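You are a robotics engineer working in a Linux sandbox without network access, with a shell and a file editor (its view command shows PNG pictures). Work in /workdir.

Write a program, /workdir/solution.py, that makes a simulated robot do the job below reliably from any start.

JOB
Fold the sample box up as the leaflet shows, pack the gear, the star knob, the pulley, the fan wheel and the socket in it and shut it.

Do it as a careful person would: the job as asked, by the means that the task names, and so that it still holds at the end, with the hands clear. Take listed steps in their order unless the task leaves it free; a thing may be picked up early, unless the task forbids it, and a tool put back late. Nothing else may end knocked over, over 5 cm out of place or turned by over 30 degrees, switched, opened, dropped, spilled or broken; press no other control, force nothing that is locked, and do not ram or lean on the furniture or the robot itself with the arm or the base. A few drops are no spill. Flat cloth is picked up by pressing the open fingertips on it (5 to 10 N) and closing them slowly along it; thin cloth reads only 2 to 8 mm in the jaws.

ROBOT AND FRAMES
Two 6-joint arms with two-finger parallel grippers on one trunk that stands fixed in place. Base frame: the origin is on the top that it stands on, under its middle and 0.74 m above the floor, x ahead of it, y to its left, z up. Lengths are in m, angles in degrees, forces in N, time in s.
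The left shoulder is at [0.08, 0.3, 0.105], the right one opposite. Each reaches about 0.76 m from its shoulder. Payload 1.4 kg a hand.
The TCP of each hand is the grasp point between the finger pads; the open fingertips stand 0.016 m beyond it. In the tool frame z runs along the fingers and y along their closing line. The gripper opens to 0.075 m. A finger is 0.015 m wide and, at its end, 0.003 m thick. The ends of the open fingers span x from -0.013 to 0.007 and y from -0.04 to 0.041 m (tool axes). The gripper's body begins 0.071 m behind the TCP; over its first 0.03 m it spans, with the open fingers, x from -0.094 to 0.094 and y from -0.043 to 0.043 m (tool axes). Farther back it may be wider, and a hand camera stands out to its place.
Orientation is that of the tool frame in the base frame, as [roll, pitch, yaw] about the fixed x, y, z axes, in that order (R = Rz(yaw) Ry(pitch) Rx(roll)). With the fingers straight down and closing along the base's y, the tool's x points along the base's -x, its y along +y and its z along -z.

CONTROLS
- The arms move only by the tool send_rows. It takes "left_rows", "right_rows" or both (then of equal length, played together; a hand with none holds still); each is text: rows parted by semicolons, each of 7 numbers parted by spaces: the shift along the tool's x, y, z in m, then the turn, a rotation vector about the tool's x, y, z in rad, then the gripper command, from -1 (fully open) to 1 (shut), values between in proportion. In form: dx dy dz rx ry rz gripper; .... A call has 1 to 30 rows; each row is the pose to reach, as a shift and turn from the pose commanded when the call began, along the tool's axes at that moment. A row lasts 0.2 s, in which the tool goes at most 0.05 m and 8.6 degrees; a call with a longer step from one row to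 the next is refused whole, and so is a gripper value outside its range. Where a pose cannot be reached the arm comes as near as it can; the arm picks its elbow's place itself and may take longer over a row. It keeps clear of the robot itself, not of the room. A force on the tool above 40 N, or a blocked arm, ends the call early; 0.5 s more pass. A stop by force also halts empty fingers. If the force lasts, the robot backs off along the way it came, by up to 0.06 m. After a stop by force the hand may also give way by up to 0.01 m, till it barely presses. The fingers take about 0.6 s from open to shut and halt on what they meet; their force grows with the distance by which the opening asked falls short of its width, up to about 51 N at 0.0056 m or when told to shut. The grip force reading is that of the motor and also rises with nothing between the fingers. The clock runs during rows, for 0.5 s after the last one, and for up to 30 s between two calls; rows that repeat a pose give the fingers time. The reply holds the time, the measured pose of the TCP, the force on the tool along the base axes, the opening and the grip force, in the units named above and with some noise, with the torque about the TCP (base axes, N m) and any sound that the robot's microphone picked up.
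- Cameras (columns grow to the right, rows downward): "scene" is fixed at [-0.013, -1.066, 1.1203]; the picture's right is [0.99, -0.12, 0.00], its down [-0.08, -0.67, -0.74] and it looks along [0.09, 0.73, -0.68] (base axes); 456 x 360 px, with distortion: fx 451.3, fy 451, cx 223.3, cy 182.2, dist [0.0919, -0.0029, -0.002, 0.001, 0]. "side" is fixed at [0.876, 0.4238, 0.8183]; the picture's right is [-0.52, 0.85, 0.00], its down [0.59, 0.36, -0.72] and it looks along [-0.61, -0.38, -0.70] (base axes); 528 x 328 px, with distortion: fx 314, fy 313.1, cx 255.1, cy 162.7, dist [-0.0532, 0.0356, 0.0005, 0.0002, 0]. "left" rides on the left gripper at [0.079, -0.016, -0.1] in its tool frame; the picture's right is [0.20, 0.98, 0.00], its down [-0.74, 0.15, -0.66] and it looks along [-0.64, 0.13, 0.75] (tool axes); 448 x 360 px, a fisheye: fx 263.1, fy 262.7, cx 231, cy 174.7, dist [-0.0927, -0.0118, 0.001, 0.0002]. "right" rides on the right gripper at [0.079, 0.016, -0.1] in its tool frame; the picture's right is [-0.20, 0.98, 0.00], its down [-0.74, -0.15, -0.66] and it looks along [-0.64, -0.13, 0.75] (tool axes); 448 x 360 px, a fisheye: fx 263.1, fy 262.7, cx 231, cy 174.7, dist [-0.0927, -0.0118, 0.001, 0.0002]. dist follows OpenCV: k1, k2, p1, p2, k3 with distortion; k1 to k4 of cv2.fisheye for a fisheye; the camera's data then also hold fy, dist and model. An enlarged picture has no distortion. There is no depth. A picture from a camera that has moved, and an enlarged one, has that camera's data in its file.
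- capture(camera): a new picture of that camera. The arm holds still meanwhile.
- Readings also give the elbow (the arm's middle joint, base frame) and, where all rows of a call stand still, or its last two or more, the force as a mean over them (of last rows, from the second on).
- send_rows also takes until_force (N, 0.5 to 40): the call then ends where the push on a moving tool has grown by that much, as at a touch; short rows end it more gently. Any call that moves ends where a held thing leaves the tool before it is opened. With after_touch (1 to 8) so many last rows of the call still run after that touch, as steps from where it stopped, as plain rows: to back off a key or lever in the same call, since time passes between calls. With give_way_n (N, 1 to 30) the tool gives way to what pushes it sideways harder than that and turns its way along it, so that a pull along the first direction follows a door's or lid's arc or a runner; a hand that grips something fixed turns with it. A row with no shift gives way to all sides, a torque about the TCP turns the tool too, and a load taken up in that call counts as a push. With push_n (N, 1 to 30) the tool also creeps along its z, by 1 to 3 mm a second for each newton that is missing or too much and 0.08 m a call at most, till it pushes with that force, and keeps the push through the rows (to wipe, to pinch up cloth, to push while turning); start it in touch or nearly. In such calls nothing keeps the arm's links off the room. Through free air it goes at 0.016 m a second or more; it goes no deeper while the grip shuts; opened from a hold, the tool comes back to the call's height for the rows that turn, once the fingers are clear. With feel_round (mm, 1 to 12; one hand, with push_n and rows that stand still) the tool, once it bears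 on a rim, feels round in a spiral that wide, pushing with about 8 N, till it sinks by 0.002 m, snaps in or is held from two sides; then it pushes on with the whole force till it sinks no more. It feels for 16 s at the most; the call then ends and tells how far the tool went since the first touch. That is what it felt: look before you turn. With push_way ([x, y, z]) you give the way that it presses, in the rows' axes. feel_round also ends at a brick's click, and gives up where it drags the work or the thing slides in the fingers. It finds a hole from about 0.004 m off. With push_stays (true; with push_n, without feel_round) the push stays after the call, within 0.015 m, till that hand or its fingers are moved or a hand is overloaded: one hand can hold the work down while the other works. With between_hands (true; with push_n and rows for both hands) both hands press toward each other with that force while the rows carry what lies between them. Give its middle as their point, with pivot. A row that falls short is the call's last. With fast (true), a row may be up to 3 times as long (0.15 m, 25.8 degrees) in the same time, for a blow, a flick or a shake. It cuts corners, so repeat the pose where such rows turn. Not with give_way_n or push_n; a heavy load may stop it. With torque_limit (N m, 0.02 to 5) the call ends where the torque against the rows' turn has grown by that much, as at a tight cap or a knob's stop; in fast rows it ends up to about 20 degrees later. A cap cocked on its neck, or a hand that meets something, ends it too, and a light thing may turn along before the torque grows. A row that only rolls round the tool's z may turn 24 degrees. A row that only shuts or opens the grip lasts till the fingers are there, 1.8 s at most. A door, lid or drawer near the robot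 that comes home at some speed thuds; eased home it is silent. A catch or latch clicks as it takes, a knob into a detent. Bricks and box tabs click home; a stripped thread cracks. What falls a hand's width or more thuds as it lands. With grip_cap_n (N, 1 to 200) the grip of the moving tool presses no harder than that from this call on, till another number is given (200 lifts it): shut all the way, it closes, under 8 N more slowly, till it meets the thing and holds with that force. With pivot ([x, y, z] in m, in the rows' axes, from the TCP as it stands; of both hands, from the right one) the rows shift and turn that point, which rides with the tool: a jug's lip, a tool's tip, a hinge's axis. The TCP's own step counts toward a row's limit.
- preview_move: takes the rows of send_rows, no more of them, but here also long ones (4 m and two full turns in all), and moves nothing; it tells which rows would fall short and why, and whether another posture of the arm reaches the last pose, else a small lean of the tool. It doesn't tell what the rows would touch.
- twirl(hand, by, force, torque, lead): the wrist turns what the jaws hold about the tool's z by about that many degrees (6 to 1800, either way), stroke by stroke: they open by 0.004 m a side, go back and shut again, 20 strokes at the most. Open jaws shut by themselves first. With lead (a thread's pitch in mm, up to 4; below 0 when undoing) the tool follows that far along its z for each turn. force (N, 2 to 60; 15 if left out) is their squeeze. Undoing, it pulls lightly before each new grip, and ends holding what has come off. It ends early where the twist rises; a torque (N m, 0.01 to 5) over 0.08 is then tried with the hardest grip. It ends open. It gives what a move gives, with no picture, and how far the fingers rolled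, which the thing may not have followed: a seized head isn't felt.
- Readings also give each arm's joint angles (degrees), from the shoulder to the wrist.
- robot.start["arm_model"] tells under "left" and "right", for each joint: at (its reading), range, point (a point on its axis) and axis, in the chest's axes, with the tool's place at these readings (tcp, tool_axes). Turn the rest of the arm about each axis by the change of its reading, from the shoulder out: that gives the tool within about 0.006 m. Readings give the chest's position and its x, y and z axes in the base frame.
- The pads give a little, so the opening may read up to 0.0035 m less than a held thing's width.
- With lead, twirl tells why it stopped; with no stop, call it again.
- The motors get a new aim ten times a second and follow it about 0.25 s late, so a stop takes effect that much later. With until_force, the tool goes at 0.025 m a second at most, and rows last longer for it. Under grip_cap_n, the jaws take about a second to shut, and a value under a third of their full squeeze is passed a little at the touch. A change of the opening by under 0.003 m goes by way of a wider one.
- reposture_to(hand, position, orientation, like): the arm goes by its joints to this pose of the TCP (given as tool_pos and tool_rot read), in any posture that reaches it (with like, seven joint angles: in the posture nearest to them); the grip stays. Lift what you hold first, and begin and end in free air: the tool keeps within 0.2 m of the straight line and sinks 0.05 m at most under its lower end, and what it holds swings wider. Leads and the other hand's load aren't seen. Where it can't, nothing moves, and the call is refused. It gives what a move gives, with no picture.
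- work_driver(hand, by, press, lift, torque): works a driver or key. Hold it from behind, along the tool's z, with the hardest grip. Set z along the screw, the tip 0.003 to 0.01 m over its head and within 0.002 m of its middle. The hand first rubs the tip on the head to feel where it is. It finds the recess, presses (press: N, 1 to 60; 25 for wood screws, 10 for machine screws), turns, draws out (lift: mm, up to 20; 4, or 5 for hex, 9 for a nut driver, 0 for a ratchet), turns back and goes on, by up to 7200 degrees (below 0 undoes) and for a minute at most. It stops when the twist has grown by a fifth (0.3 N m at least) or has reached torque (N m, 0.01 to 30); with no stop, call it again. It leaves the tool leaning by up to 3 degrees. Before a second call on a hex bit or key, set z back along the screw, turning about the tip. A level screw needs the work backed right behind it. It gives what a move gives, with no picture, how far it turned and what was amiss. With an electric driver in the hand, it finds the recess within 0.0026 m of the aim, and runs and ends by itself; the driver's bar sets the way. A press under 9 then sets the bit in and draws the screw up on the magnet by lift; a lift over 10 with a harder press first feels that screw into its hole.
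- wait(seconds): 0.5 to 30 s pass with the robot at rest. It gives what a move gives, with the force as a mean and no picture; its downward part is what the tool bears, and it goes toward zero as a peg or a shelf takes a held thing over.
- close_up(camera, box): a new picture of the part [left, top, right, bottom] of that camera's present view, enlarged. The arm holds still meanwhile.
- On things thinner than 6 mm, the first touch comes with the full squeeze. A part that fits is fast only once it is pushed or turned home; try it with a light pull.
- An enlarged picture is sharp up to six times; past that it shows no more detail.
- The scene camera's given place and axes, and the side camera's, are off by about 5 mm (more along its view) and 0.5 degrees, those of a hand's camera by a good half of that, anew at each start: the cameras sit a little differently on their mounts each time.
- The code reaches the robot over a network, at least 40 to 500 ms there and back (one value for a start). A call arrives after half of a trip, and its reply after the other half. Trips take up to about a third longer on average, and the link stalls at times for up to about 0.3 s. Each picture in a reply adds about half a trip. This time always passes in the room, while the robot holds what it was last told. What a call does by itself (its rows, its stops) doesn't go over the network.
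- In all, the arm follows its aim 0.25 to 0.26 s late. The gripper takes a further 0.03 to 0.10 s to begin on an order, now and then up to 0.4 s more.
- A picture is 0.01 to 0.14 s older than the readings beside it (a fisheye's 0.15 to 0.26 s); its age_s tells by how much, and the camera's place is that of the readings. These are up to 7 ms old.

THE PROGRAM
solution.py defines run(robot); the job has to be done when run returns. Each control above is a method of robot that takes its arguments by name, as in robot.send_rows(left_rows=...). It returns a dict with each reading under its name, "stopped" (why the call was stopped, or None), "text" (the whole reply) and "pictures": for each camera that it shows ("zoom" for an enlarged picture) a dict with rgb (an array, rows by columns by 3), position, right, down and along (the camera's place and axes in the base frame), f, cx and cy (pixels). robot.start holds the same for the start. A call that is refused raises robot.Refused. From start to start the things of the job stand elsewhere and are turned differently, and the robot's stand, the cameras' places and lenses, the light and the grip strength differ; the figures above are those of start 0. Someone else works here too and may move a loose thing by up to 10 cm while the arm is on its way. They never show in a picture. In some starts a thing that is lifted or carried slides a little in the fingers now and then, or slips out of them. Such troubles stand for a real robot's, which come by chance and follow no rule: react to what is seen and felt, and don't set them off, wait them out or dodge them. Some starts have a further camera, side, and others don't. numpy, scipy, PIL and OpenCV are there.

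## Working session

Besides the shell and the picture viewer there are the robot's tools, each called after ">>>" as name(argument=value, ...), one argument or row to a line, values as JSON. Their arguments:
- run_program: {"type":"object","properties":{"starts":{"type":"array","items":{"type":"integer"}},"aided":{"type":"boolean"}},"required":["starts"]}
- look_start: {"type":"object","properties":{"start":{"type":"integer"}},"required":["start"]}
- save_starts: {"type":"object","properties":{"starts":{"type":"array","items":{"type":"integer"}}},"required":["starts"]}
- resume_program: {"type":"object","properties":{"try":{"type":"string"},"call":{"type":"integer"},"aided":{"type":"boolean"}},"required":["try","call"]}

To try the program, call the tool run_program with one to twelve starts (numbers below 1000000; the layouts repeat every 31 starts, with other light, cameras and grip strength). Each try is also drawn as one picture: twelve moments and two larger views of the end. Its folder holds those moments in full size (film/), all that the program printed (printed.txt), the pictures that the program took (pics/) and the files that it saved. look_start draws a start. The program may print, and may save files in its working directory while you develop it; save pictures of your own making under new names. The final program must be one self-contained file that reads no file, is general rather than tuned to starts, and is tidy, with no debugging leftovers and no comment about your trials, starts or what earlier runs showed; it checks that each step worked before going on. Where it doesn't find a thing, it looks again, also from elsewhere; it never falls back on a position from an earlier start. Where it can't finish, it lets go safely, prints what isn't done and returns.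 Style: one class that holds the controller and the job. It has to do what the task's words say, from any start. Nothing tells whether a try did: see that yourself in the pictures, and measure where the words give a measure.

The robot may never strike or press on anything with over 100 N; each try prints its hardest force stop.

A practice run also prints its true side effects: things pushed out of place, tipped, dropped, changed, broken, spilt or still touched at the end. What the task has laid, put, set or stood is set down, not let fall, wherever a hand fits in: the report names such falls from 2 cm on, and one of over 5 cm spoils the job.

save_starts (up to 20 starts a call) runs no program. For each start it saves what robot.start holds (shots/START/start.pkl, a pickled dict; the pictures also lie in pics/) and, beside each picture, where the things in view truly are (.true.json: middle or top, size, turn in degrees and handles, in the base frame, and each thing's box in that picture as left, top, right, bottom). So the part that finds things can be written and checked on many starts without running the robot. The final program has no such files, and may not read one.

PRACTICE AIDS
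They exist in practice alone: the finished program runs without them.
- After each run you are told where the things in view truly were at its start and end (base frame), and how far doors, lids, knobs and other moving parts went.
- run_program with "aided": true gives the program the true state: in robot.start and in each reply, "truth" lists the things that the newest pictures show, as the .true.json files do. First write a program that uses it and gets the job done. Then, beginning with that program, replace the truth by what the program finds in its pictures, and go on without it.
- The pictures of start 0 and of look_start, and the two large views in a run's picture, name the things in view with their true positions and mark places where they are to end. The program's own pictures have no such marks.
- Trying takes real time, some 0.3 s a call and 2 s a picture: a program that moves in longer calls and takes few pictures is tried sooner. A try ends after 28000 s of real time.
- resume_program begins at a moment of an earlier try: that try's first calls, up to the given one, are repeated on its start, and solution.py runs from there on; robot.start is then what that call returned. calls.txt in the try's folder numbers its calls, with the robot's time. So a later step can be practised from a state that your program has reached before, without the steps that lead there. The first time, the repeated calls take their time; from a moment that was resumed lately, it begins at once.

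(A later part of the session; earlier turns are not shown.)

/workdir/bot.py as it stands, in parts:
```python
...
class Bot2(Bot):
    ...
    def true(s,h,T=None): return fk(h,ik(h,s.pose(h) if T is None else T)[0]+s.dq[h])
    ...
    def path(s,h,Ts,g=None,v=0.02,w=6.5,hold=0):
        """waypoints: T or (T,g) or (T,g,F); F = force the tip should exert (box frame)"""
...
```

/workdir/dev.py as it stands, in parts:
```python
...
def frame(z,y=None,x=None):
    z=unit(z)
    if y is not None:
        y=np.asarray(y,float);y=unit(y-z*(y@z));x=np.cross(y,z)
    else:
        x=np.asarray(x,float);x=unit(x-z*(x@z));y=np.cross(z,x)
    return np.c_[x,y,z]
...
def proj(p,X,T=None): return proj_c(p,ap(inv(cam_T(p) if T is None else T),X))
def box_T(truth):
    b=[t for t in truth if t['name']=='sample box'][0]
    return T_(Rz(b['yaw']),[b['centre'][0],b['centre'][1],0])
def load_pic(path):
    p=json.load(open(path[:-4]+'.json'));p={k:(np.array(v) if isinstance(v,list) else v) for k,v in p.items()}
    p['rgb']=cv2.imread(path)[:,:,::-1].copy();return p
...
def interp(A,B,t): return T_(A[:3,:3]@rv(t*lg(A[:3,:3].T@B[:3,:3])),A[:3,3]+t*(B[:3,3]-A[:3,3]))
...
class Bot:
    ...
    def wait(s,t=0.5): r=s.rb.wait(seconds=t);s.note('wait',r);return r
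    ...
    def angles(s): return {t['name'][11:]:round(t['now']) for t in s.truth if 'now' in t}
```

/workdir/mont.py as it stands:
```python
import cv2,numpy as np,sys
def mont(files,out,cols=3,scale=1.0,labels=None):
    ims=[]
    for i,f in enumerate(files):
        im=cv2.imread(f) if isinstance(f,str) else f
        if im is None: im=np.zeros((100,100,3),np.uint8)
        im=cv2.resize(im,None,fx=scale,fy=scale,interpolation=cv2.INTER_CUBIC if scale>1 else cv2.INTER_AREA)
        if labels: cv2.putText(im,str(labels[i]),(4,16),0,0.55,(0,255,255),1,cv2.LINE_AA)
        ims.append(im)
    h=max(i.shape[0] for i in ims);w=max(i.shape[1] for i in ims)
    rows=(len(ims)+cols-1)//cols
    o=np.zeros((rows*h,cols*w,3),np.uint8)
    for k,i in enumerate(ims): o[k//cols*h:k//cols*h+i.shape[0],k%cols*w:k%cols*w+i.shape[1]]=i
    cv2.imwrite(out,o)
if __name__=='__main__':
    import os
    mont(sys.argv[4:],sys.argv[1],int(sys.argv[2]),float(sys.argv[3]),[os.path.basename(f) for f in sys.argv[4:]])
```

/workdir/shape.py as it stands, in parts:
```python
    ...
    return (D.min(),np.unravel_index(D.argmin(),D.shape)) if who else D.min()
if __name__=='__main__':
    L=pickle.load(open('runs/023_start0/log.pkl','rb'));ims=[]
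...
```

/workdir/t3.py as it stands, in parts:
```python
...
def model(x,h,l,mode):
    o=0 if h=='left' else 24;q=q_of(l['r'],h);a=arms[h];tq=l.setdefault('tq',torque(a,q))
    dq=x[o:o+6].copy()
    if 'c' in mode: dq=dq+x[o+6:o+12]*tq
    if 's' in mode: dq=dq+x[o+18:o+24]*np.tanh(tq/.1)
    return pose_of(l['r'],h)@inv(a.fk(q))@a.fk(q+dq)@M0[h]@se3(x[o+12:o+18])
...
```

```bash
cd /workdir; python3 mont.py v/a.png 3 1 runs/028_start1/pics/115_zoom.png runs/028_start1/pics/128_zoom.png runs/028_start1/pics/132_zoom.png; python3 -c "
import cv2;print(cv2.imread('v/a.png').shape)"; cat t6.py
```

```text
(360, 1368, 3)
from dev import *
from vis import OUT
ims=[]
import sys
S=[int(a) for a in sys.argv[1:]]
for s in S:
    p=load_pic(f'shots/{s}/pics/000_scene.png');tr=json.load(open(f'shots/{s}/pics/000_scene.true.json'))['things']
    im=ortho(p,np.eye(4),-.25,.75,-.5,.6,s=380,z=0)[:,:,::-1].copy()
    px=lambda X:np.int32(np.c_[(X[:,0]+.25)*380,(.6-X[:,1])*380])
    try:
        B=box_T(tr);cv2.polylines(im,[px(ap(B,np.c_[OUT,OUT[:,0]*0]))],True,(255,255,0),1)
    except Exception as e: print(s,e)
    for y in(.3,-.3): cv2.circle(im,tuple(px(np.array([[.06,y]]))[0]),5,(0,0,255),-1)
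    cv2.putText(im,str(s),(5,20),0,.7,(0,255,255),2);ims.append(im)
while len(ims)%4: ims.append(ims[0]*0)
cv2.imwrite('v/a.png',np.vstack([np.hstack(ims[i:i+4]) for i in range(0,len(ims),4)]))
```

View /workdir/v/a.png

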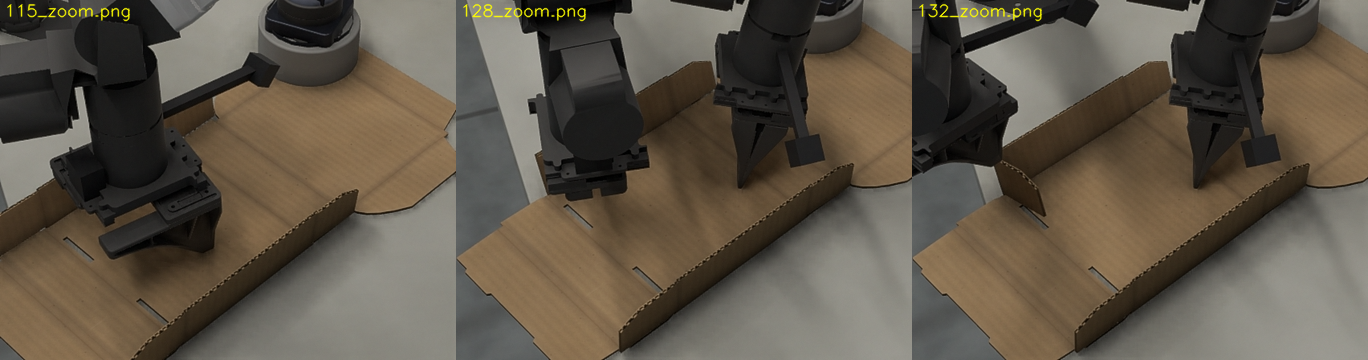

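```bash
cd /workdir; python3 t6.py 0 1 2 5 8 14 23 30; python3 - <<'E'
import json,numpy as np
for s in range(31):
    tr=[]
    for c in('scene','side','left','right'):
        try: tr+=json.load(open(f'shots/{s}/pics/000_{c}.true.json'))['things']
        except: pass
    d={t['name']:t for t in tr}
    b=d.get('sample box');o=d.get('sample board')
    import os
    p=json.load(open(f'shots/{s}/pics/000_scene.json'))
    print(s,b and (b['centre'][:2],b['yaw']),o and (o['centre'][:2],o['yaw']),np.round(p['position'],2),'side' if os.path.exists(f'shots/{s}/pics/000_side.png') else '')
E
```

```text
0 ([0.187, -0.006], 45.0) ([0.435, 0.304], -132.0) [-0.01 -1.07  1.12] side
1 ([0.224, 0.011], 70.0) ([0.424, 0.288], -142.0) [0.9  0.36 0.8 ] side
2 ([0.229, 0.063], 39.0) ([0.49, 0.237], 45.0) [1.33 0.44 1.39] side
3 ([0.214, 0.042], 62.0) ([0.558, 0.271], 138.0) [0.78 0.42 0.99] side
4 ([0.271, 0.073], 38.0) ([0.516, 0.303], -43.0) [ 0.51 -0.56  0.97] side
5 ([0.263, 0.068], 36.0) ([0.462, 0.31], 24.0) [1.04 0.46 1.12] side
6 ([0.257, 0.06], 75.0) ([0.528, 0.267], -143.0) [1.04 0.39 0.73] side
7 ([0.188, 0.028], 40.0) ([0.468, 0.209], -140.0) [0.83 0.29 0.94] side
8 ([0.253, 0.089], 38.0) ([0.456, 0.341], -145.0) [1.28 0.38 0.97] side
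9 ([0.22, 0.027], 44.0) ([0.419, 0.296], 48.0) [1.1  0.41 1.09] side
10 ([0.25, 0.068], 23.0) ([0.398, 0.393], -129.0) [1.18 0.48 1.58] side
11 ([0.218, 0.056], 37.0) ([0.452, 0.375], 19.0) [1.32 0.45 0.84] side
12 ([0.217, 0.013], 49.0) ([0.368, 0.326], -136.0) [1.01 0.48 1.15] side
13 ([0.231, 0.062], 43.0) ([0.524, 0.302], -117.0) [ 0.05 -1.45  1.2 ] side
14 ([0.248, 0.082], 43.0) ([0.409, 0.374], 44.0) [0.93 0.39 0.71] side
15 ([0.225, 0.061], 37.0) ([0.515, 0.281], 61.0) [1.03 0.28 0.68] side
16 ([0.225, 0.017], 64.0) ([0.481, 0.205], 137.0) [0.82 0.44 0.79] side
17 ([0.254, 0.078], 36.0) ([0.459, 0.297], 60.0) [0.82 0.18 0.93] side
18 ([0.227, 0.026], 13.0) ([0.483, 0.347], -109.0) [1.27 0.39 1.05] side
19 ([0.284, 0.092], 53.0) ([0.405, 0.388], -141.0) [0.76 0.44 0.94] side
20 ([0.233, 0.062], 57.0) ([0.52, 0.309], -147.0) [1.01 0.39 0.78] side
21 ([0.252, 0.058], 45.0) ([0.486, 0.263], 45.0) [1.4  0.59 1.27] side
22 ([0.248, 0.058], 24.0) None [0.83 0.55 0.85] side
23 ([0.194, 0.099], 73.0) ([0.219, 0.423], -179.0) [ 0.84 -0.36  1.26] side
24 ([0.215, 0.021], 75.0) ([0.378, 0.305], 45.0) [1.29 0.57 1.34] side
25 ([0.265, 0.107], 40.0) ([0.462, 0.267], 40.0) [1.04 0.41 1.1 ] side
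26 ([0.257, 0.074], 33.0) ([0.418, 0.35], 43.0) [1.34 0.43 1.41] side
27 ([0.213, 0.012], 50.0) ([0.421, 0.269], 131.0) [1.   0.26 0.67] side
28 ([0.271, 0.062], 48.0) ([0.493, 0.288], 36.0) [-0.71 -0.72  0.88] side
29 ([0.189, -0.005], 51.0) ([0.457, 0.198], -147.0) [0.77 0.18 0.99] side
30 ([0.267, -0.172], 92.0) ([0.261, 0.193], 101.0) [0.32 0.59 0.76] side
```

View /workdir/v/a.png

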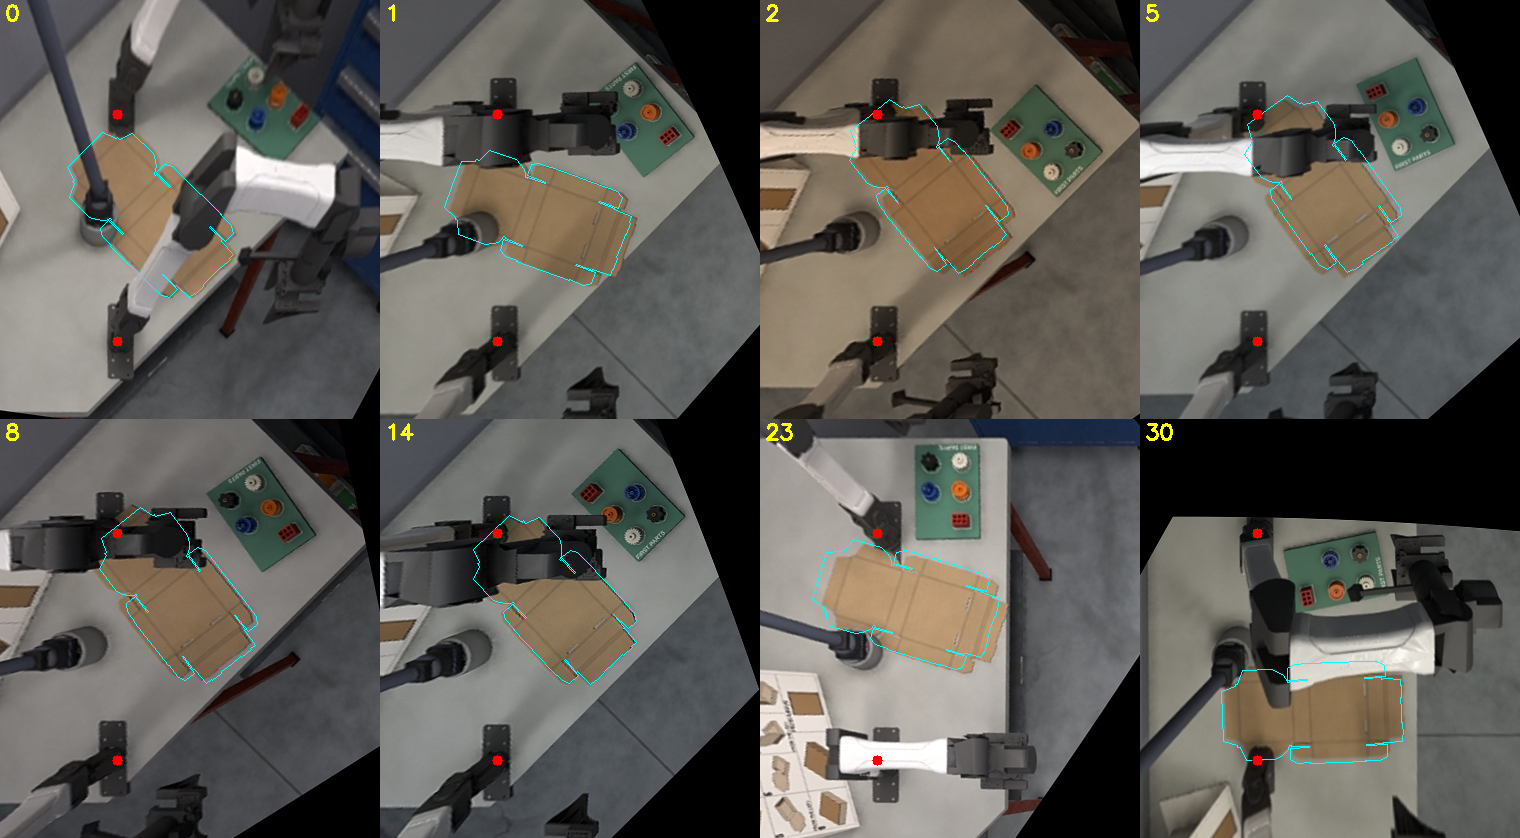

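```bash
cd /workdir
cat > solution.py <<'E'
import time
def run(robot):
    t=time.time()
    for i in range(2):
        r=robot.wait(seconds=15);print(r['time'],time.time()-t)
    print(time.time())
E
```

```text
(no output)
```

>>> run_program(
  starts=[1,2,3,4],
  aided=true,
)

```text
start 1: the program ran to its end; ended at 31 s after 2 calls; force stops 0; side effects: none; picture: runs/029_start1/film.png
truly, at the start (base frame, m): sample box middle [0.224, 0.011, 0.002], turned 70.0 degrees; gear middle [0.411, 0.369, 0.017], turned -142.0 degrees; sample box inside top [0.223, 0.011, 0.003], turned 70.0 degrees; star knob middle [0.348, 0.32, 0.017], turned -142.0 degrees; pulley middle [0.459, 0.308, 0.017], turned -142.0 degrees; fan wheel middle [0.396, 0.258, 0.017], turned -142.0 degrees; socket middle [0.507, 0.246, 0.017], turned -142.0 degrees; sample board middle [0.424, 0.288, 0.004], turned -142.0 degrees; sample box left front ear middle [0.283, -0.126, 0.002], turned to -0.0 degrees (shut 90.0, open 0.0); sample box right front ear middle [0.357, 0.079, 0.002], turned to -0.0 degrees (shut 90.0, open 0.0); sample box right side middle [0.261, 0.114, 0.002], turned to 0.0 degrees (shut 90.0, open 0.0); sample box inner wall middle [0.366, -0.04, 0.002], turned to 0.0 degrees (shut 90.0, open 0.0); sample box wall top middle [0.342, -0.032, 0.002], turned to -0.0 degrees (shut 90.0, open 0.0); sample box right back ear middle [0.169, 0.147, 0.002], turned to 0.0 degrees (shut 90.0, open 0.0); sample box front wall middle [0.318, -0.023, 0.002], turned to -0.0 degrees (shut 90.0, open 0.0); sample box left side middle [0.187, -0.092, 0.002], turned to 0.0 degrees (shut 90.0, open 0.0)
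truly, at the end (base frame, m): sample box middle [0.224, 0.011, 0.002], turned 70.0 degrees; gear middle [0.411, 0.369, 0.017], turned -142.0 degrees; sample box inside top [0.223, 0.011, 0.003], turned 70.0 degrees; star knob middle [0.348, 0.32, 0.017], turned -142.0 degrees; pulley middle [0.459, 0.308, 0.017], turned -142.0 degrees; fan wheel middle [0.396, 0.258, 0.017], turned -142.0 degrees; socket middle [0.507, 0.246, 0.017], turned -142.0 degrees; sample board middle [0.424, 0.288, 0.004], turned -142.0 degrees; sample box left front ear middle [0.283, -0.126, 0.002], turned to -0.0 degrees (shut 90.0, open 0.0); sample box right front ear middle [0.357, 0.079, 0.002], turned to -0.0 degrees (shut 90.0, open 0.0); sample box right side middle [0.261, 0.114, 0.002], turned to 0.0 degrees (shut 90.0, open 0.0); sample box inner wall middle [0.366, -0.04, 0.002], turned to 0.0 degrees (shut 90.0, open 0.0); sample box wall top middle [0.342, -0.032, 0.002], turned to -0.0 degrees (shut 90.0, open 0.0); sample box right back ear middle [0.169, 0.147, 0.002], turned to 0.0 degrees (shut 90.0, open 0.0); sample box front wall middle [0.318, -0.023, 0.002], turned to -0.0 degrees (shut 90.0, open 0.0); sample box left side middle [0.187, -0.092, 0.002], turned to 0.0 degrees (shut 90.0, open 0.0)
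truly, parts that move: sample box left front ear turns from 90 (shut) to 0 (open) degrees: -0 at the start, -0 to -0 on the way, -0 at the end; sample box right front ear turns from 90 (shut) to 0 (open) degrees: -0 at the start, -0 to -0 on the way, -0 at the end; sample box right side turns from 90 (shut) to 0 (open) degrees: 0 at the start, 0 to 0 on the way, 0 at the end; sample box inner wall turns from 90 (shut) to 0 (open) degrees: 0 at the start, 0 to 0 on the way, 0 at the end; sample box wall top turns from 90 (shut) to 0 (open) degrees: -0 at the start, -0 to -0 on the way, -0 at the end; sample box right back ear turns from 90 (shut) to 0 (open) degrees: 0 at the start, 0 to 0 on the way, 0 at the end; sample box front wall turns from 90 (shut) to 0 (open) degrees: -0 at the start, -0 to -0 on the way, -0 at the end; sample box left side turns from 90 (shut) to 0 (open) degrees: 0 at the start, 0 to 0 on the way, 0 at the end
15.6 13.613236665725708
31.3 28.491382837295532
1797918797.621025

start 2: the program ran to its end; ended at 31 s after 2 calls; force stops 0; side effects: none; picture: runs/029_start2/film.png
truly, at the start (base frame, m): sample box middle [0.229, 0.063, 0.002], turned 39.0 degrees; gear middle [0.513, 0.158, 0.017], turned 45.0 degrees; sample box inside top [0.227, 0.065, 0.003], turned 39.0 degrees; star knob middle [0.57, 0.215, 0.017], turned 45.0 degrees; pulley middle [0.458, 0.213, 0.017], turned 45.0 degrees; fan wheel middle [0.514, 0.27, 0.017], turned 45.0 degrees; socket middle [0.403, 0.268, 0.017], turned 45.0 degrees; sample board middle [0.49, 0.237, 0.004], turned 45.0 degrees; sample box right back ear middle [0.251, 0.209, 0.002], turned to 0.0 degrees (shut 90.0, open 0.0); sample box right side middle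 [0.313, 0.132, 0.002], turned to 0.0 degrees (shut 90.0, open 0.0); sample box right lid wing middle [0.182, 0.278, 0.002], turned to 0.0 degrees (shut 90.0, open 0.0); sample box right front ear middle [0.377, 0.053, 0.002], turned to -0.0 degrees (shut 90.0, open 0.0); sample box inner wall middle [0.323, -0.054, 0.002], turned to 0.0 degrees (shut 90.0, open 0.0); sample box back wall middle [0.166, 0.141, 0.002], turned to -0.0 degrees (shut 90.0, open 0.0); sample box wall top middle [0.307, -0.034, 0.002], turned to -0.0 degrees (shut 90.0, open 0.0); sample box left front ear middle [0.208, -0.084, 0.002], turned to -0.0 degrees (shut 90.0, open 0.0)
truly, at the end (base frame, m): sample box middle [0.229, 0.063, 0.002], turned 39.0 degrees; gear middle [0.513, 0.158, 0.017], turned 45.0 degrees; sample box inside top [0.227, 0.065, 0.003], turned 39.0 degrees; star knob middle [0.57, 0.215, 0.017], turned 45.0 degrees; pulley middle [0.458, 0.213, 0.017], turned 45.0 degrees; fan wheel middle [0.514, 0.27, 0.017], turned 45.0 degrees; socket middle [0.403, 0.268, 0.017], turned 45.0 degrees; sample board middle [0.49, 0.237, 0.004], turned 45.0 degrees; sample box right back ear middle [0.251, 0.209, 0.002], turned to 0.0 degrees (shut 90.0, open 0.0); sample box right side middle [0.313, 0.132, 0.002], turned to 0.0 degrees (shut 90.0, open 0.0); sample box right lid wing middle [0.182, 0.278, 0.002], turned to 0.0 degrees (shut 90.0, open 0.0); sample box right front ear middle [0.377, 0.053, 0.002], turned to -0.0 degrees (shut 90.0, open 0.0); sample box inner wall middle [0.323, -0.054, 0.002], turned to 0.0 degrees (shut 90.0, open 0.0); sample box back wall middle [0.166, 0.141, 0.002], turned to -0.0 degrees (shut 90.0, open 0.0); sample box wall top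 middle [0.307, -0.034, 0.002], turned to -0.0 degrees (shut 90.0, open 0.0); sample box left front ear middle [0.208, -0.084, 0.002], turned to -0.0 degrees (shut 90.0, open 0.0)
truly, parts that move: sample box right back ear turns from 90 (shut) to 0 (open) degrees: 0 at the start, 0 to 0 on the way, 0 at the end; sample box right side turns from 90 (shut) to 0 (open) degrees: 0 at the start, 0 to 0 on the way, 0 at the end; sample box right lid wing turns from 90 (shut) to 0 (open) degrees: 0 at the start, 0 to 0 on the way, 0 at the end; sample box right front ear turns from 90 (shut) to 0 (open) degrees: -0 at the start, -0 to -0 on the way, -0 at the end; sample box inner wall turns from 90 (shut) to 0 (open) degrees: 0 at the start, 0 to 0 on the way, 0 at the end; sample box back wall turns from 90 (shut) to 0 (open) degrees: -0 at the start, -0 to -0 on the way, -0 at the end; sample box wall top turns from 90 (shut) to 0 (open) degrees: -0 at the start, -0 to -0 on the way, -0 at the end; sample box left front ear turns from 90 (shut) to 0 (open) degrees: -0 at the start, -0 to -0 on the way, -0 at the end
15.7 13.929741621017456
31.4 27.855409383773804
1797918797.2587004

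start 3: the program ran to its end; ended at 31 s after 2 calls; force stops 0; side effects: none; picture: runs/029_start3/film.png
truly, at the start (base frame, m): sample box middle [0.214, 0.042, 0.002], turned 62.0 degrees; gear middle [0.636, 0.298, 0.017], turned 138.0 degrees; sample box inside top [0.213, 0.042, 0.003], turned 62.0 degrees; star knob middle [0.576, 0.351, 0.017], turned 138.0 degrees; pulley middle [0.584, 0.24, 0.017], turned 138.0 degrees; fan wheel middle [0.524, 0.293, 0.017], turned 138.0 degrees; socket middle [0.531, 0.182, 0.017], turned 138.0 degrees; sample board middle [0.558, 0.271, 0.004], turned 138.0 degrees; sample box right side middle [0.266, 0.138, 0.002], turned to 0.0 degrees (shut 90.0, open 0.0); sample box right front ear middle [0.356, 0.09, 0.002], turned to -0.0 degrees (shut 90.0, open 0.0); sample box left front ear middle [0.253, -0.103, 0.002], turned to -0.0 degrees (shut 90.0, open 0.0); sample box right back ear middle [0.179, 0.184, 0.002], turned to 0.0 degrees (shut 90.0, open 0.0); sample box inner wall middle [0.347, -0.029, 0.002], turned to 0.0 degrees (shut 90.0, open 0.0); sample box wall top middle [0.325, -0.017, 0.002], turned to -0.0 degrees (shut 90.0, open 0.0); sample box front wall middle [0.302, -0.005, 0.002], turned to -0.0 degrees (shut 90.0, open 0.0); sample box right lid wing middle [0.088, 0.221, 0.002], turned to 0.0 degrees (shut 90.0, open 0.0)
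truly, at the end (base frame, m): sample box middle [0.214, 0.042, 0.002], turned 62.0 degrees; gear middle [0.636, 0.298, 0.017], turned 138.0 degrees; sample box inside top [0.213, 0.042, 0.003], turned 62.0 degrees; star knob middle [0.576, 0.351, 0.017], turned 138.0 degrees; pulley middle [0.584, 0.24, 0.017], turned 138.0 degrees; fan wheel middle [0.524, 0.293, 0.017], turned 138.0 degrees; socket middle [0.531, 0.182, 0.017], turned 138.0 degrees; sample board middle [0.558, 0.271, 0.004], turned 138.0 degrees; sample box right side middle [0.266, 0.138, 0.002], turned to 0.0 degrees (shut 90.0, open 0.0); sample box right front ear middle [0.356, 0.09, 0.002], turned to -0.0 degrees (shut 90.0, open 0.0); sample box left front ear middle [0.253, -0.103, 0.002], turned to -0.0 degrees (shut 90.0, open 0.0); sample box right back ear middle [0.179, 0.184, 0.002], turned to 0.0 degrees (shut 90.0, open 0.0); sample box inner wall middle [0.347, -0.029, 0.002], turned to 0.0 degrees (shut 90.0, open 0.0); sample box wall top middle [0.325, -0.017, 0.002], turned to -0.0 degrees (shut 90.0, open 0.0); sample box front wall middle [0.302, -0.005, 0.002], turned to -0.0 degrees (shut 90.0, open 0.0); sample box right lid wing middle [0.088, 0.221, 0.002], turned to 0.0 degrees (shut 90.0, open 0.0)
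truly, parts that move: sample box right side turns from 90 (shut) to 0 (open) degrees: 0 at the start, 0 to 0 on the way, 0 at the end; sample box right front ear turns from 90 (shut) to 0 (open) degrees: -0 at the start, -0 to -0 on the way, -0 at the end; sample box left front ear turns from 90 (shut) to 0 (open) degrees: -0 at the start, -0 to -0 on the way, -0 at the end; sample box right back ear turns from 90 (shut) to 0 (open) degrees: 0 at the start, 0 to 0 on the way, 0 at the end; sample box inner wall turns from 90 (shut) to 0 (open) degrees: 0 at the start, 0 to 0 on the way, 0 at the end; sample box wall top turns from 90 (shut) to 0 (open) degrees: -0 at the start, -0 to -0 on the way, -0 at the end; sample box front wall turns from 90 (shut) to 0 (open) degrees: -0 at the start, -0 to -0 on the way, -0 at the end; sample box right lid wing turns from 90 (shut) to 0 (open) degrees: 0 at the start, 0 to 0 on the way, 0 at the end
15.6 14.002004623413086
31.3 29.315481662750244
1797918798.9608655

start 4: the program ran to its end; ended at 32 s after 2 calls; force stops 0; side effects: none; picture: runs/029_start4/film.png
truly, at the start (base frame, m): sample box middle [0.271, 0.073, 0.002], turned 38.0 degrees; gear middle [0.438, 0.278, 0.017], turned -43.0 degrees; sample box inside top [0.27, 0.074, 0.003], turned 38.0 degrees; star knob middle [0.496, 0.223, 0.017], turned -43.0 degrees; pulley middle [0.491, 0.335, 0.017], turned -43.0 degrees; fan wheel middle [0.55, 0.28, 0.017], turned -43.0 degrees; socket middle [0.545, 0.392, 0.017], turned -43.0 degrees; sample board middle [0.516, 0.303, 0.004], turned -43.0 degrees; sample box right back ear middle [0.295, 0.218, 0.002], turned to 0.0 degrees (shut 90.0, open 0.0); sample box right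 side middle [0.357, 0.14, 0.002], turned to 0.0 degrees (shut 90.0, open 0.0); sample box right lid wing middle [0.227, 0.288, 0.002], turned to 0.0 degrees (shut 90.0, open 0.0); sample box back wall middle [0.209, 0.151, 0.002], turned to -0.0 degrees (shut 90.0, open 0.0); sample box right front ear middle [0.419, 0.06, 0.002], turned to -0.0 degrees (shut 90.0, open 0.0); sample box inner wall middle [0.364, -0.045, 0.002], turned to 0.0 degrees (shut 90.0, open 0.0); sample box lid middle [0.151, 0.225, 0.002], turned to 0.0 degrees (shut 90.0, open 0.0); sample box left front ear middle [0.248, -0.075, 0.002], turned to -0.0 degrees (shut 90.0, open 0.0)
truly, at the end (base frame, m): sample box middle [0.271, 0.073, 0.002], turned 38.0 degrees; gear middle [0.438, 0.278, 0.017], turned -43.0 degrees; sample box inside top [0.27, 0.074, 0.003], turned 38.0 degrees; star knob middle [0.496, 0.223, 0.017], turned -43.0 degrees; pulley middle [0.491, 0.335, 0.017], turned -43.0 degrees; fan wheel middle [0.55, 0.28, 0.017], turned -43.0 degrees; socket middle [0.545, 0.392, 0.017], turned -43.0 degrees; sample board middle [0.516, 0.303, 0.004], turned -43.0 degrees; sample box right back ear middle [0.295, 0.218, 0.002], turned to 0.0 degrees (shut 90.0, open 0.0); sample box right side middle [0.357, 0.14, 0.002], turned to 0.0 degrees (shut 90.0, open 0.0); sample box right lid wing middle [0.227, 0.288, 0.002], turned to 0.0 degrees (shut 90.0, open 0.0); sample box back wall middle [0.209, 0.151, 0.002], turned to -0.0 degrees (shut 90.0, open 0.0); sample box right front ear middle [0.419, 0.06, 0.002], turned to -0.0 degrees (shut 90.0, open 0.0); sample box inner wall middle [0.364, -0.045, 0.002], turned to 0.0 degrees (shut 90.0, open 0.0); sample box lid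 middle [0.151, 0.225, 0.002], turned to 0.0 degrees (shut 90.0, open 0.0); sample box left front ear middle [0.248, -0.075, 0.002], turned to -0.0 degrees (shut 90.0, open 0.0)
truly, parts that move: sample box right back ear turns from 90 (shut) to 0 (open) degrees: 0 at the start, 0 to 0 on the way, 0 at the end; sample box right side turns from 90 (shut) to 0 (open) degrees: 0 at the start, 0 to 0 on the way, 0 at the end; sample box right lid wing turns from 90 (shut) to 0 (open) degrees: 0 at the start, 0 to 0 on the way, 0 at the end; sample box back wall turns from 90 (shut) to 0 (open) degrees: -0 at the start, -0 to -0 on the way, -0 at the end; sample box right front ear turns from 90 (shut) to 0 (open) degrees: -0 at the start, -0 to -0 on the way, -0 at the end; sample box inner wall turns from 90 (shut) to 0 (open) degrees: 0 at the start, 0 to 0 on the way, 0 at the end; sample box lid turns from 90 (shut) to 0 (open) degrees: 0 at the start, 0 to 0 on the way, 0 at the end; sample box left front ear turns from 90 (shut) to 0 (open) degrees: -0 at the start, -0 to -0 on the way, -0 at the end
15.7 13.7610445022583
31.6 26.747374534606934
1797918795.626839
```

```bash
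cd /workdir
cat > t7.py <<'E'
from dev import *
from scipy.ndimage import gaussian_filter, map_coordinates
def edge(pics,B):
    c=B[:2,3];f=np.degrees(np.arctan2(-B[1,1],-B[0,1]));best=[]
    D=np.arange(.08,.40,.002);S=np.arange(-.35,.35,.005);A=np.arange(f-50,f+50,1.);score=np.zeros((len(A),len(D)))
    for p in pics:
        g=np.log(gaussian_filter(p['rgb'].astype(float),(.6,.6,0))+8);lum=g.mean(2);grey=np.abs(g[...,0]-g[...,2]-np.median(g[...,0]-g[...,2]))<.22
        for i,a in enumerate(A):
            n=np.array([np.cos(np.radians(a)),np.sin(np.radians(a))]);X=c+D[:,None,None]*n+S[None,:,None]*[-n[1],n[0]]
            uv=proj(p,np.dstack([X,0*X[...,0]]));v=map_coordinates(lum,[uv[...,1],uv[...,0]],order=1,cval=np.nan);ok=map_coordinates(grey,[uv[...,1],uv[...,0]],order=0)
            d=np.nan_to_num(np.roll(v,2,0)-np.roll(v,-2,0))*np.roll(ok,3,0)*(np.roll(v,3,0)>np.log(75));d[:3]=d[-3:]=0
            score[i]+=np.clip(d,-.1,.25).sum(1)
    i,j=np.unravel_index(score.argmax(),score.shape);n=np.array([np.cos(np.radians(A[i])),np.sin(np.radians(A[i]))])
    return A[i],D[j]+n@c,D[j],score.max()
if __name__=='__main__':
    out={}
    for s in range(31):
        tr=[]
        for c in('scene','side','left','right'): tr+=json.load(open(f'shots/{s}/pics/000_{c}.true.json'))['things']
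        B=box_T(tr);P=[load_pic(f'shots/{s}/pics/000_{c}.png') for c in('scene','side')]
        r=[edge([p],B) for p in P];out[s]=edge(P,B)[:2];print(s,np.round(r[0],3),np.round(r[1],3),np.round(out[s],3))
    pickle.dump(out,open('edges.pkl','wb'))
E
time python3 t7.py
```

```text
0 [-45.      0.338   0.202  26.8  ] [-45.      0.322   0.186  32.4  ] [-45.      0.326]
1 [-45.      0.337   0.186  31.176] [-45.      0.335   0.184  27.769] [-45.      0.337]
2 [-45.      0.337   0.22   35.   ] [-45.      0.327   0.21   33.967] [-45.      0.335]
3 [-45.      0.312   0.19   34.577] [-45.      0.314   0.192  28.55 ] [-45.      0.312]
4 [-45.      0.332   0.192  27.309] [-45.      0.33    0.19   34.466] [-45.     0.33]
5 [-45.      0.328   0.19   34.529] [-45.      0.32    0.182  29.483] [-45.      0.322]
6 [-45.      0.331   0.192  33.5  ] [-45.      0.327   0.188  20.426] [-45.      0.329]
7 [-45.      0.321   0.208  34.07 ] [-44.      0.332   0.216  27.964] [-45.      0.325]
8 [-45.      0.308   0.192  35.   ] [-44.      0.324   0.204  24.239] [-45.      0.316]
9 [-45.      0.322   0.186  34.907] [-45.      0.322   0.186  21.505] [-45.      0.322]
10 [-45.      0.325   0.196  35.   ] [-45.      0.325   0.196  35.   ] [-45.      0.325]
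11 [-45.      0.331   0.216  34.976] [-45.      0.331   0.216  18.883] [-45.      0.331]
12 [-45.      0.32    0.176  32.981] [-44.      0.341   0.194  27.041] [-45.     0.32]
13 [-44.      0.329   0.206  28.637] [-45.      0.318   0.198  27.643] [-45.      0.322]
14 [-45.      0.321   0.204  35.   ] [-45.      0.321   0.204  35.   ] [-45.      0.321]
15 [-45.      0.334   0.218  35.   ] [-44.      0.337   0.218  35.   ] [-44.      0.337]
16 [-45.      0.325   0.178  31.599] [-45.      0.329   0.182  24.893] [-45.      0.325]
17 [-45.      0.322   0.198  35.   ] [-46.      0.318   0.198  35.   ] [-45.      0.322]
18 [-46.      0.313   0.174  33.356] [-45.      0.322   0.18   20.897] [-45.      0.318]
19 [-45.      0.342   0.206  35.   ] [-45.      0.326   0.19   26.047] [-44.      0.342]
20 [-45.      0.321   0.2    35.   ] [-45.      0.323   0.202  23.25 ] [-45.      0.323]
21 [-45.      0.319   0.182  35.   ] [-45.      0.321   0.184  35.   ] [-45.      0.321]
22 [-45.      0.324   0.19   34.   ] [-45.      0.32    0.186  34.25 ] [-45.      0.322]
23 [ 0.     0.406  0.212 32.049] [ 0.     0.378  0.184 27.957] [0.    0.406]
24 [-45.      0.317   0.18   32.887] [-45.      0.333   0.196  26.399] [-46.      0.318]
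25 [-45.      0.334   0.222  34.5  ] [-45.      0.328   0.216  27.787] [-45.      0.334]
26 [-45.      0.325   0.196  35.   ] [-45.      0.323   0.194  16.985] [-45.      0.323]
27 [-45.      0.33    0.188  34.25 ] [-45.      0.326   0.184  33.024] [-45.      0.326]
28 [-45.      0.32    0.172  20.287] [-45.      0.33    0.182  24.249] [-45.      0.324]
29 [-45.      0.325   0.188  33.786] [-45.      0.315   0.178  34.389] [-45.      0.321]
30 [-0.     0.479  0.212 19.075] [-0.     0.477  0.21  34.   ] [-0.     0.479]
real	0m34.190s
user	0m33.745s
sys	0m0.456s
```

```bash
mkdir -p /workdir/src; cd /workdir; cat > src/a_geo.py <<'E'
"""Fold a roll-end mailer box, pack five parts in it and shut it.

Lengths are in mm, angles in degrees (joint angles in rad), forces in N. A hand's pose is that of its
fingertips. The box frame lies under the middle of the box's floor, with y toward the lid and z up.
"""
from collections import namedtuple
from itertools import product

import cv2
import numpy as np
from scipy.ndimage import gaussian_filter, gaussian_filter1d, map_coordinates
from scipy.optimize import least_squares
from scipy.spatial.distance import cdist

X, Y, Z = np.eye(3)


# ---------------------------------------------------------------- poses

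def unit(v):
    v = np.asarray(v, float)
    return v / np.linalg.norm(v, axis=-1, keepdims=True)


def cross(a, b):
    return np.array([a[1] * b[2] - a[2] * b[1], a[2] * b[0] - a[0] * b[2], a[0] * b[1] - a[1] * b[0]], float)


def sin(degrees):
    return np.sin(np.radians(degrees))


def cos(degrees):
    return np.cos(np.radians(degrees))


def heading(degrees):
    return np.array([cos(degrees), sin(degrees), 0.0])


def bearing(v):
    return np.degrees(np.arctan2(v[1], v[0]))


def leaning(toward, lean):
    """The direction that leans from straight down toward a bearing."""
    return heading(toward) * sin(lean) - Z * cos(lean)


def spin(axis, radians):
    """Rotation matrices about coordinate axis 0, 1 or 2."""
    i, j = (axis + 1) % 3, (axis + 2) % 3
    R = np.zeros(np.shape(radians) + (3, 3))
    R[..., axis, axis] = 1
    R[..., i, i] = R[..., j, j] = np.cos(radians)
    R[..., j, i] = np.sin(radians)
    R[..., i, j] = -R[..., j, i]
    return R


def from_rotvec(v):
    return cv2.Rodrigues(np.array(v, float))[0]


def to_rotvec(R):
    return cv2.Rodrigues(np.array(R, float))[0].ravel()


def pose(R=np.eye(3), p=(0, 0, 0)):
    T = np.zeros(np.shape(R)[:-2] + (4, 4))
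    T[..., :3, :3], T[..., :3, 3], T[..., 3, 3] = R, p, 1
    return T


def flat_pose(x, y, yaw):
    return pose(spin(2, np.radians(yaw)), (x, y, 0))


def nudge(v):
    """The pose made of a shift and a rotation vector."""
    return pose(from_rotvec(v[3:]), v[:3])


def tool(p, z=-Z, x=X):
    """A hand's pose: fingertips at p, fingers along z, the camera's side toward x."""
    z = unit(z)
    x = unit(x - z * (x @ z))
    return pose(np.array([x, cross(z, x), z]).T, p)


def shifted(T, d):
    return pose(T[:3, :3], T[:3, 3] + d)


def apply(T, points):
    return np.asarray(points, float) @ T[:3, :3].T + T[:3, 3]


def blend(A, B, t):
    return pose(A[:3, :3] @ from_rotvec(t * to_rotvec(A[:3, :3].T @ B[:3, :3])), A[:3, 3] + t * (B[:3, 3] - A[:3, 3]))


def apart(A, B):
    """Distance and angle between two poses."""
    return np.linalg.norm(A[:3, 3] - B[:3, 3]), np.degrees(np.linalg.norm(to_rotvec(A[:3, :3].T @ B[:3, :3])))


inv = np.linalg.inv


# ---------------------------------------------------------------- the arms

HANDS = ('left', 'right')
OTHER = {'left': 'right', 'right': 'left'}
SIGN = {'left': 1, 'right': -1}
FOOT = {hand: np.array([60.0, 300.0 * sign, 0.0]) for hand, sign in SIGN.items()}
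LIMITS = np.radians([[-148, 173], [-88, 118], [2, 175], [-88, 88], [2, 178], [-118, 118]])
STIFFNESS = np.array([100, 270, 270, 20, 20, 15]) * 1000.0
SHOULDER = np.array([20, 0, 105.2])
UPPER_ARM, FOREARM, BEND, WRIST_LINK = 264.0, np.hypot(245, 60), np.arctan2(60, 245), 74.0
WRIST = np.array([-44.1, 0, -182.3])
FLIP = np.diag([-1.0, 1, -1])
TIP_TO_TCP = pose(p=(0, 0, -16))
OPEN = 75.0


def ball_row(link, first, last, count):
    return [(link, *ball) for ball in np.linspace(first, last, count)]


# Balls (link, x, y, z, radius) that cover upper arm, forearm, wrist and hand, without the fingers.
BALLS = np.array(
    ball_row(0, (0, 0, 0, 45), (264, 0, 0, 45), 2) + ball_row(0, (50, 0, 0, 33), (215, 0, 0, 33), 5)
    + ball_row(1, (50, 0, 60, 44), (245, 0, 60, 46), 2) + ball_row(1, (90, 0, 60, 36), (210, 0, 60, 36), 4)
    + [(2, 0, 0, 0, 42), (2, 42, 0, 0, 38), (2, 70, 0, 0, 41), (2, 42, 0, 42, 30)]
    + ball_row(3, (-44, 0, -150, 33), (-44, 0, -105, 33), 3) + [(3, -85, 0, -105, 20)]
    + [(3, x, y, -85, 18) for x in (-82, -56, -30, -6) for y in (-32, 0, 32)]
    + ball_row(3, (5, 0, -122, 9), (60, 0, -122, 9), 5) + [(3, 82, 0, -120, 22)])
RADII = BALLS[:, 4]


def link_poses(hand, q):
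    """Poses of upper arm, forearm, wrist and fingertips for joint angles q (..., 6)."""
    q1, q2, q3, q4, q5, q6 = np.moveaxis(q, -1, 0)
    swing = spin(2, -SIGN[hand] * q1)

    def along(pitch, length):
        return (swing @ spin(1, pitch))[..., 2] * length

    shoulder = FOOT[hand] + swing @ SHOULDER
    elbow = shoulder + along(q2, UPPER_ARM)
    wrist = elbow + along(q2 + q3 - BEND, FOREARM) + along(q2 + q3 + q4, WRIST_LINK)
    pitched = swing @ spin(1, q2 + q3 + q4 - np.pi)
    R = pitched @ spin(0, SIGN[hand] * (q5 - np.pi / 2)) @ spin(2, SIGN[hand] * q6) @ FLIP
    return np.stack([pose(swing @ spin(1, q2 - np.pi / 2), shoulder), pose(swing @ spin(1, q2 + q3 - np.pi / 2), elbow),
                     pose(pitched, wrist), pose(R, wrist - R @ WRIST)], -3)


def forward(hand, q):
    return link_poses(hand, q)[..., 3, :, :]


def inverse(hand, T):
    """Joint angles for fingertip poses T (..., 4, 4); out of reach, the elbow gets an angle beyond its limit."""
    x, y, z = np.moveaxis(T[..., :3, :3] @ WRIST + T[..., :3, 3] - FOOT[hand], -1, 0)
    swing = np.arctan2(y, x)
    M = spin(2, -swing) @ T[..., :3, :3] @ FLIP
    pitch = (np.arctan2(M[..., 0, 2], M[..., 2, 2]) + 1.4 * np.pi) % (2 * np.pi) - 0.4 * np.pi
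    out = np.hypot(x, y) - WRIST_LINK * np.sin(pitch) - SHOULDER[0]
    up = z - WRIST_LINK * np.cos(pitch) - SHOULDER[2]
    stretch = (out ** 2 + up ** 2 - UPPER_ARM ** 2 - FOREARM ** 2) / (2 * UPPER_ARM * FOREARM)
    elbow = np.arccos(np.clip(stretch, -1, 1))
    q2 = np.arctan2(out, up) - np.arctan2(FOREARM * np.sin(elbow), UPPER_ARM + FOREARM * np.cos(elbow))
    q3 = np.where(stretch < 0.97, elbow + BEND, -1.0)
    return np.stack([-SIGN[hand] * swing, q2, q3, pitch - q2 - q3,
                     np.pi / 2 - SIGN[hand] * np.arcsin(np.clip(M[..., 1, 2], -1, 1)),
                     SIGN[hand] * np.arctan2(M[..., 1, 0], M[..., 1, 1])], -1)


def joint_room(q):
    return np.minimum(q - LIMITS[:, 0], LIMITS[:, 1] - q).min(-1)


def give(hand, q, force):
    """How far the soft joints give when the fingertips exert this force."""
    tips = forward(hand, q + np.vstack([np.zeros(6), 1e-4 * np.eye(6)]))[:, :3, 3]
    return (tips[1:] - tips[0]) @ force / 1e-4 / STIFFNESS


def ball_centres(hand, q):
    links = link_poses(hand, q)[..., BALLS[:, 0].astype(int), :3, :]
    return (links[..., :3] @ BALLS[:, 1:4, None])[..., 0] + links[..., 3]


def ball_gap(many, others):
    """Least gap between each set of balls in many (..., balls, 3) and all the sets in others."""
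    others = others.reshape(-1, 3)
    gaps = cdist(many.reshape(-1, 3), others) - np.tile(RADII, len(others) // len(RADII))
    return (gaps.min(1).reshape(many.shape[:-1]) - RADII).min(-1)


def hand_gap(T, width, points):
    """Least gap between the points and the fingers and palm, for each pose in T (n, 4, 4)."""
    x, y, z = np.moveaxis((points - T[:, None, :3, 3]) @ T[:, :3, :3], -1, 0)
    half = np.reshape(width, (-1, 1)) / 2
    y = np.abs(y) - half
    finger = [z, -z - 75, x - 7, (-x - np.interp(-z, [0, 50, 68], [7, 55, 97])) * 0.74,
              y - np.interp(-z, [0, 28, 50, 72], [2.5, 6.5, 17, 27]), -y - 9 * (half < 2)]
    palm = [z + 70, -z - 112, x - 9, -x - 100, y - np.maximum(30, 47 - half)]
    return np.minimum(np.max(finger, 0), np.max(palm, 0)).min(-1)


# ---------------------------------------------------------------- the box

CARD = 3.0
Panel = namedtuple('Panel', 'parent hinge out outline')


def panel(parent, hinge, out, outline, side=0):
    """A panel in the flat blank. With side -1 or 1 it is a left or right one, else outline is its right half."""
    if not side:
        outline = outline + [(-x, y) for x, y in outline[::-1]]
    mirror = np.array([side or 1, 1, 1])
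    outline = np.array([(x, y, CARD / 2) for x, y in outline])[::side or 1]
    return Panel(parent, mirror * (*hinge, CARD / 2), mirror * (*out, 0.0), mirror * outline)


PANELS = {
    'floor': panel(None, (0, 0), (0, 0), [(86.5, -76.5), (86.5, 76.5)]),
    'front wall': panel('floor', (0, -76.5), (0, -1), [(86.5, -121.7), (86.5, -76.5)]),
    'wall top': panel('front wall', (0, -121.7), (0, -1), [(83.5, -128.4), (83.5, -121.7)]),
    'inner wall': panel('wall top', (0, -128.4), (0, -1), [(81.5, -170.5), (83.5, -128.4)]),
    'back wall': panel('floor', (0, 76.5), (0, 1), [(86.5, 76.5), (86.5, 121.6)]),
    'lid': panel('back wall', (0, 121.6), (0, 1), [(82, 121.6), (82, 264.5)]),
    'lid flap': panel('lid', (0, 264.5), (0, 1), [(78, 264.5), (65, 300.5)]),
}
for _name, _side in (('left', -1), ('right', 1)):
    PANELS[f'{_name} side'] = panel(
        'floor', (86.5, 0), (1, 0), [(86.5, -73.2), (132, -73.2), (132, 73.2), (86.5, 73.2)], _side)
    PANELS[f'{_name} front ear'] = panel(
        f'{_name} side', (110, -73.2), (0, -1),
        [(89.5, -73.2), (90, -131), (120, -131), (130.5, -112.5), (130.5, -73.2)], _side)
    PANELS[f'{_name} back ear'] = panel(
        f'{_name} side', (110, 73.2), (0, 1),
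        [(130.5, 73.2), (130, 106.5), (119.5, 124.7), (89.5, 124.7), (89.5, 73.2)], _side)
    PANELS[f'{_name} lid wing'] = panel(
        'lid', (82, 204), (1, 0),
        [(82, 127), (92, 129.5), (101, 137), (110, 149.5), (118.5, 166.5), (118.5, 242), (82, 256.5)], _side)


def panel_poses(folds):
    """How each panel has moved from its place in the flat blank, for these fold angles."""
    poses = {'floor': np.eye(4)}
    for name, p in PANELS.items():
        if p.parent:
            R = from_rotvec(cross(p.out, Z) * np.radians(folds[name]))
            poses[name] = poses[p.parent] @ pose(R, p.hinge - R @ p.hinge)
    return poses


def reach_of(name):
    """How far a panel extends from its crease."""
    p = PANELS[name]
    return ((p.outline - p.hinge) @ p.out).max()


def family(name):
    """A panel and all that hang on it."""
    return [name] + [n for child, p in PANELS.items() if p.parent == name for n in family(child)]


def dots_on(outline):
    """Points all over a panel."""
    rim = [np.linspace(a, b, int(np.linalg.norm(b - a) / 9) + 1, endpoint=False)
           for a, b in zip(outline, np.roll(outline, -1, 0))]
    (x0, y0, _), (x1, y1, _) = outline.min(0), outline.max(0)
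    inside = [(x, y, CARD / 2) for x, y in product(np.arange(x0, x1, 16), np.arange(y0, y1, 16))
              if cv2.pointPolygonTest(outline[:, :2].astype(np.float32), (x, y), True) > 5]
    return np.vstack(rim + inside)


DOTS = {name: dots_on(p.outline) for name, p in PANELS.items()}


def crease_moment(name, angle):
    """The moment (N mm) with which a crease resists being folded this far for the first time."""
    stiffness = 68 if name.endswith('ear') else 210 if name.endswith('wing') else 250
    return stiffness * np.radians(0.4 * angle + 7)


def sprung_back(angle):
    """Where a panel comes to rest after it was folded this far."""
    return 0.62 * (angle - 12)
E
cat > src/c_ctl.py <<'E'


# ---------------------------------------------------------------- the controller and the job

Way = namedtuple('Way', 'pose width force', defaults=(0.0, np.zeros(3)))
Option = namedtuple('Option', 'cost hand ways choice')
Rated = namedtuple('Rated', 'merit option balls')

HOVER = 70.0


class Trouble(Exception):
    """A step could not be done."""


class BoxPacker:
    def __init__(self, robot):
        self.robot = robot
        self.reading = robot.start
        self.offsets = {hand: np.zeros(6) for hand in HANDS}
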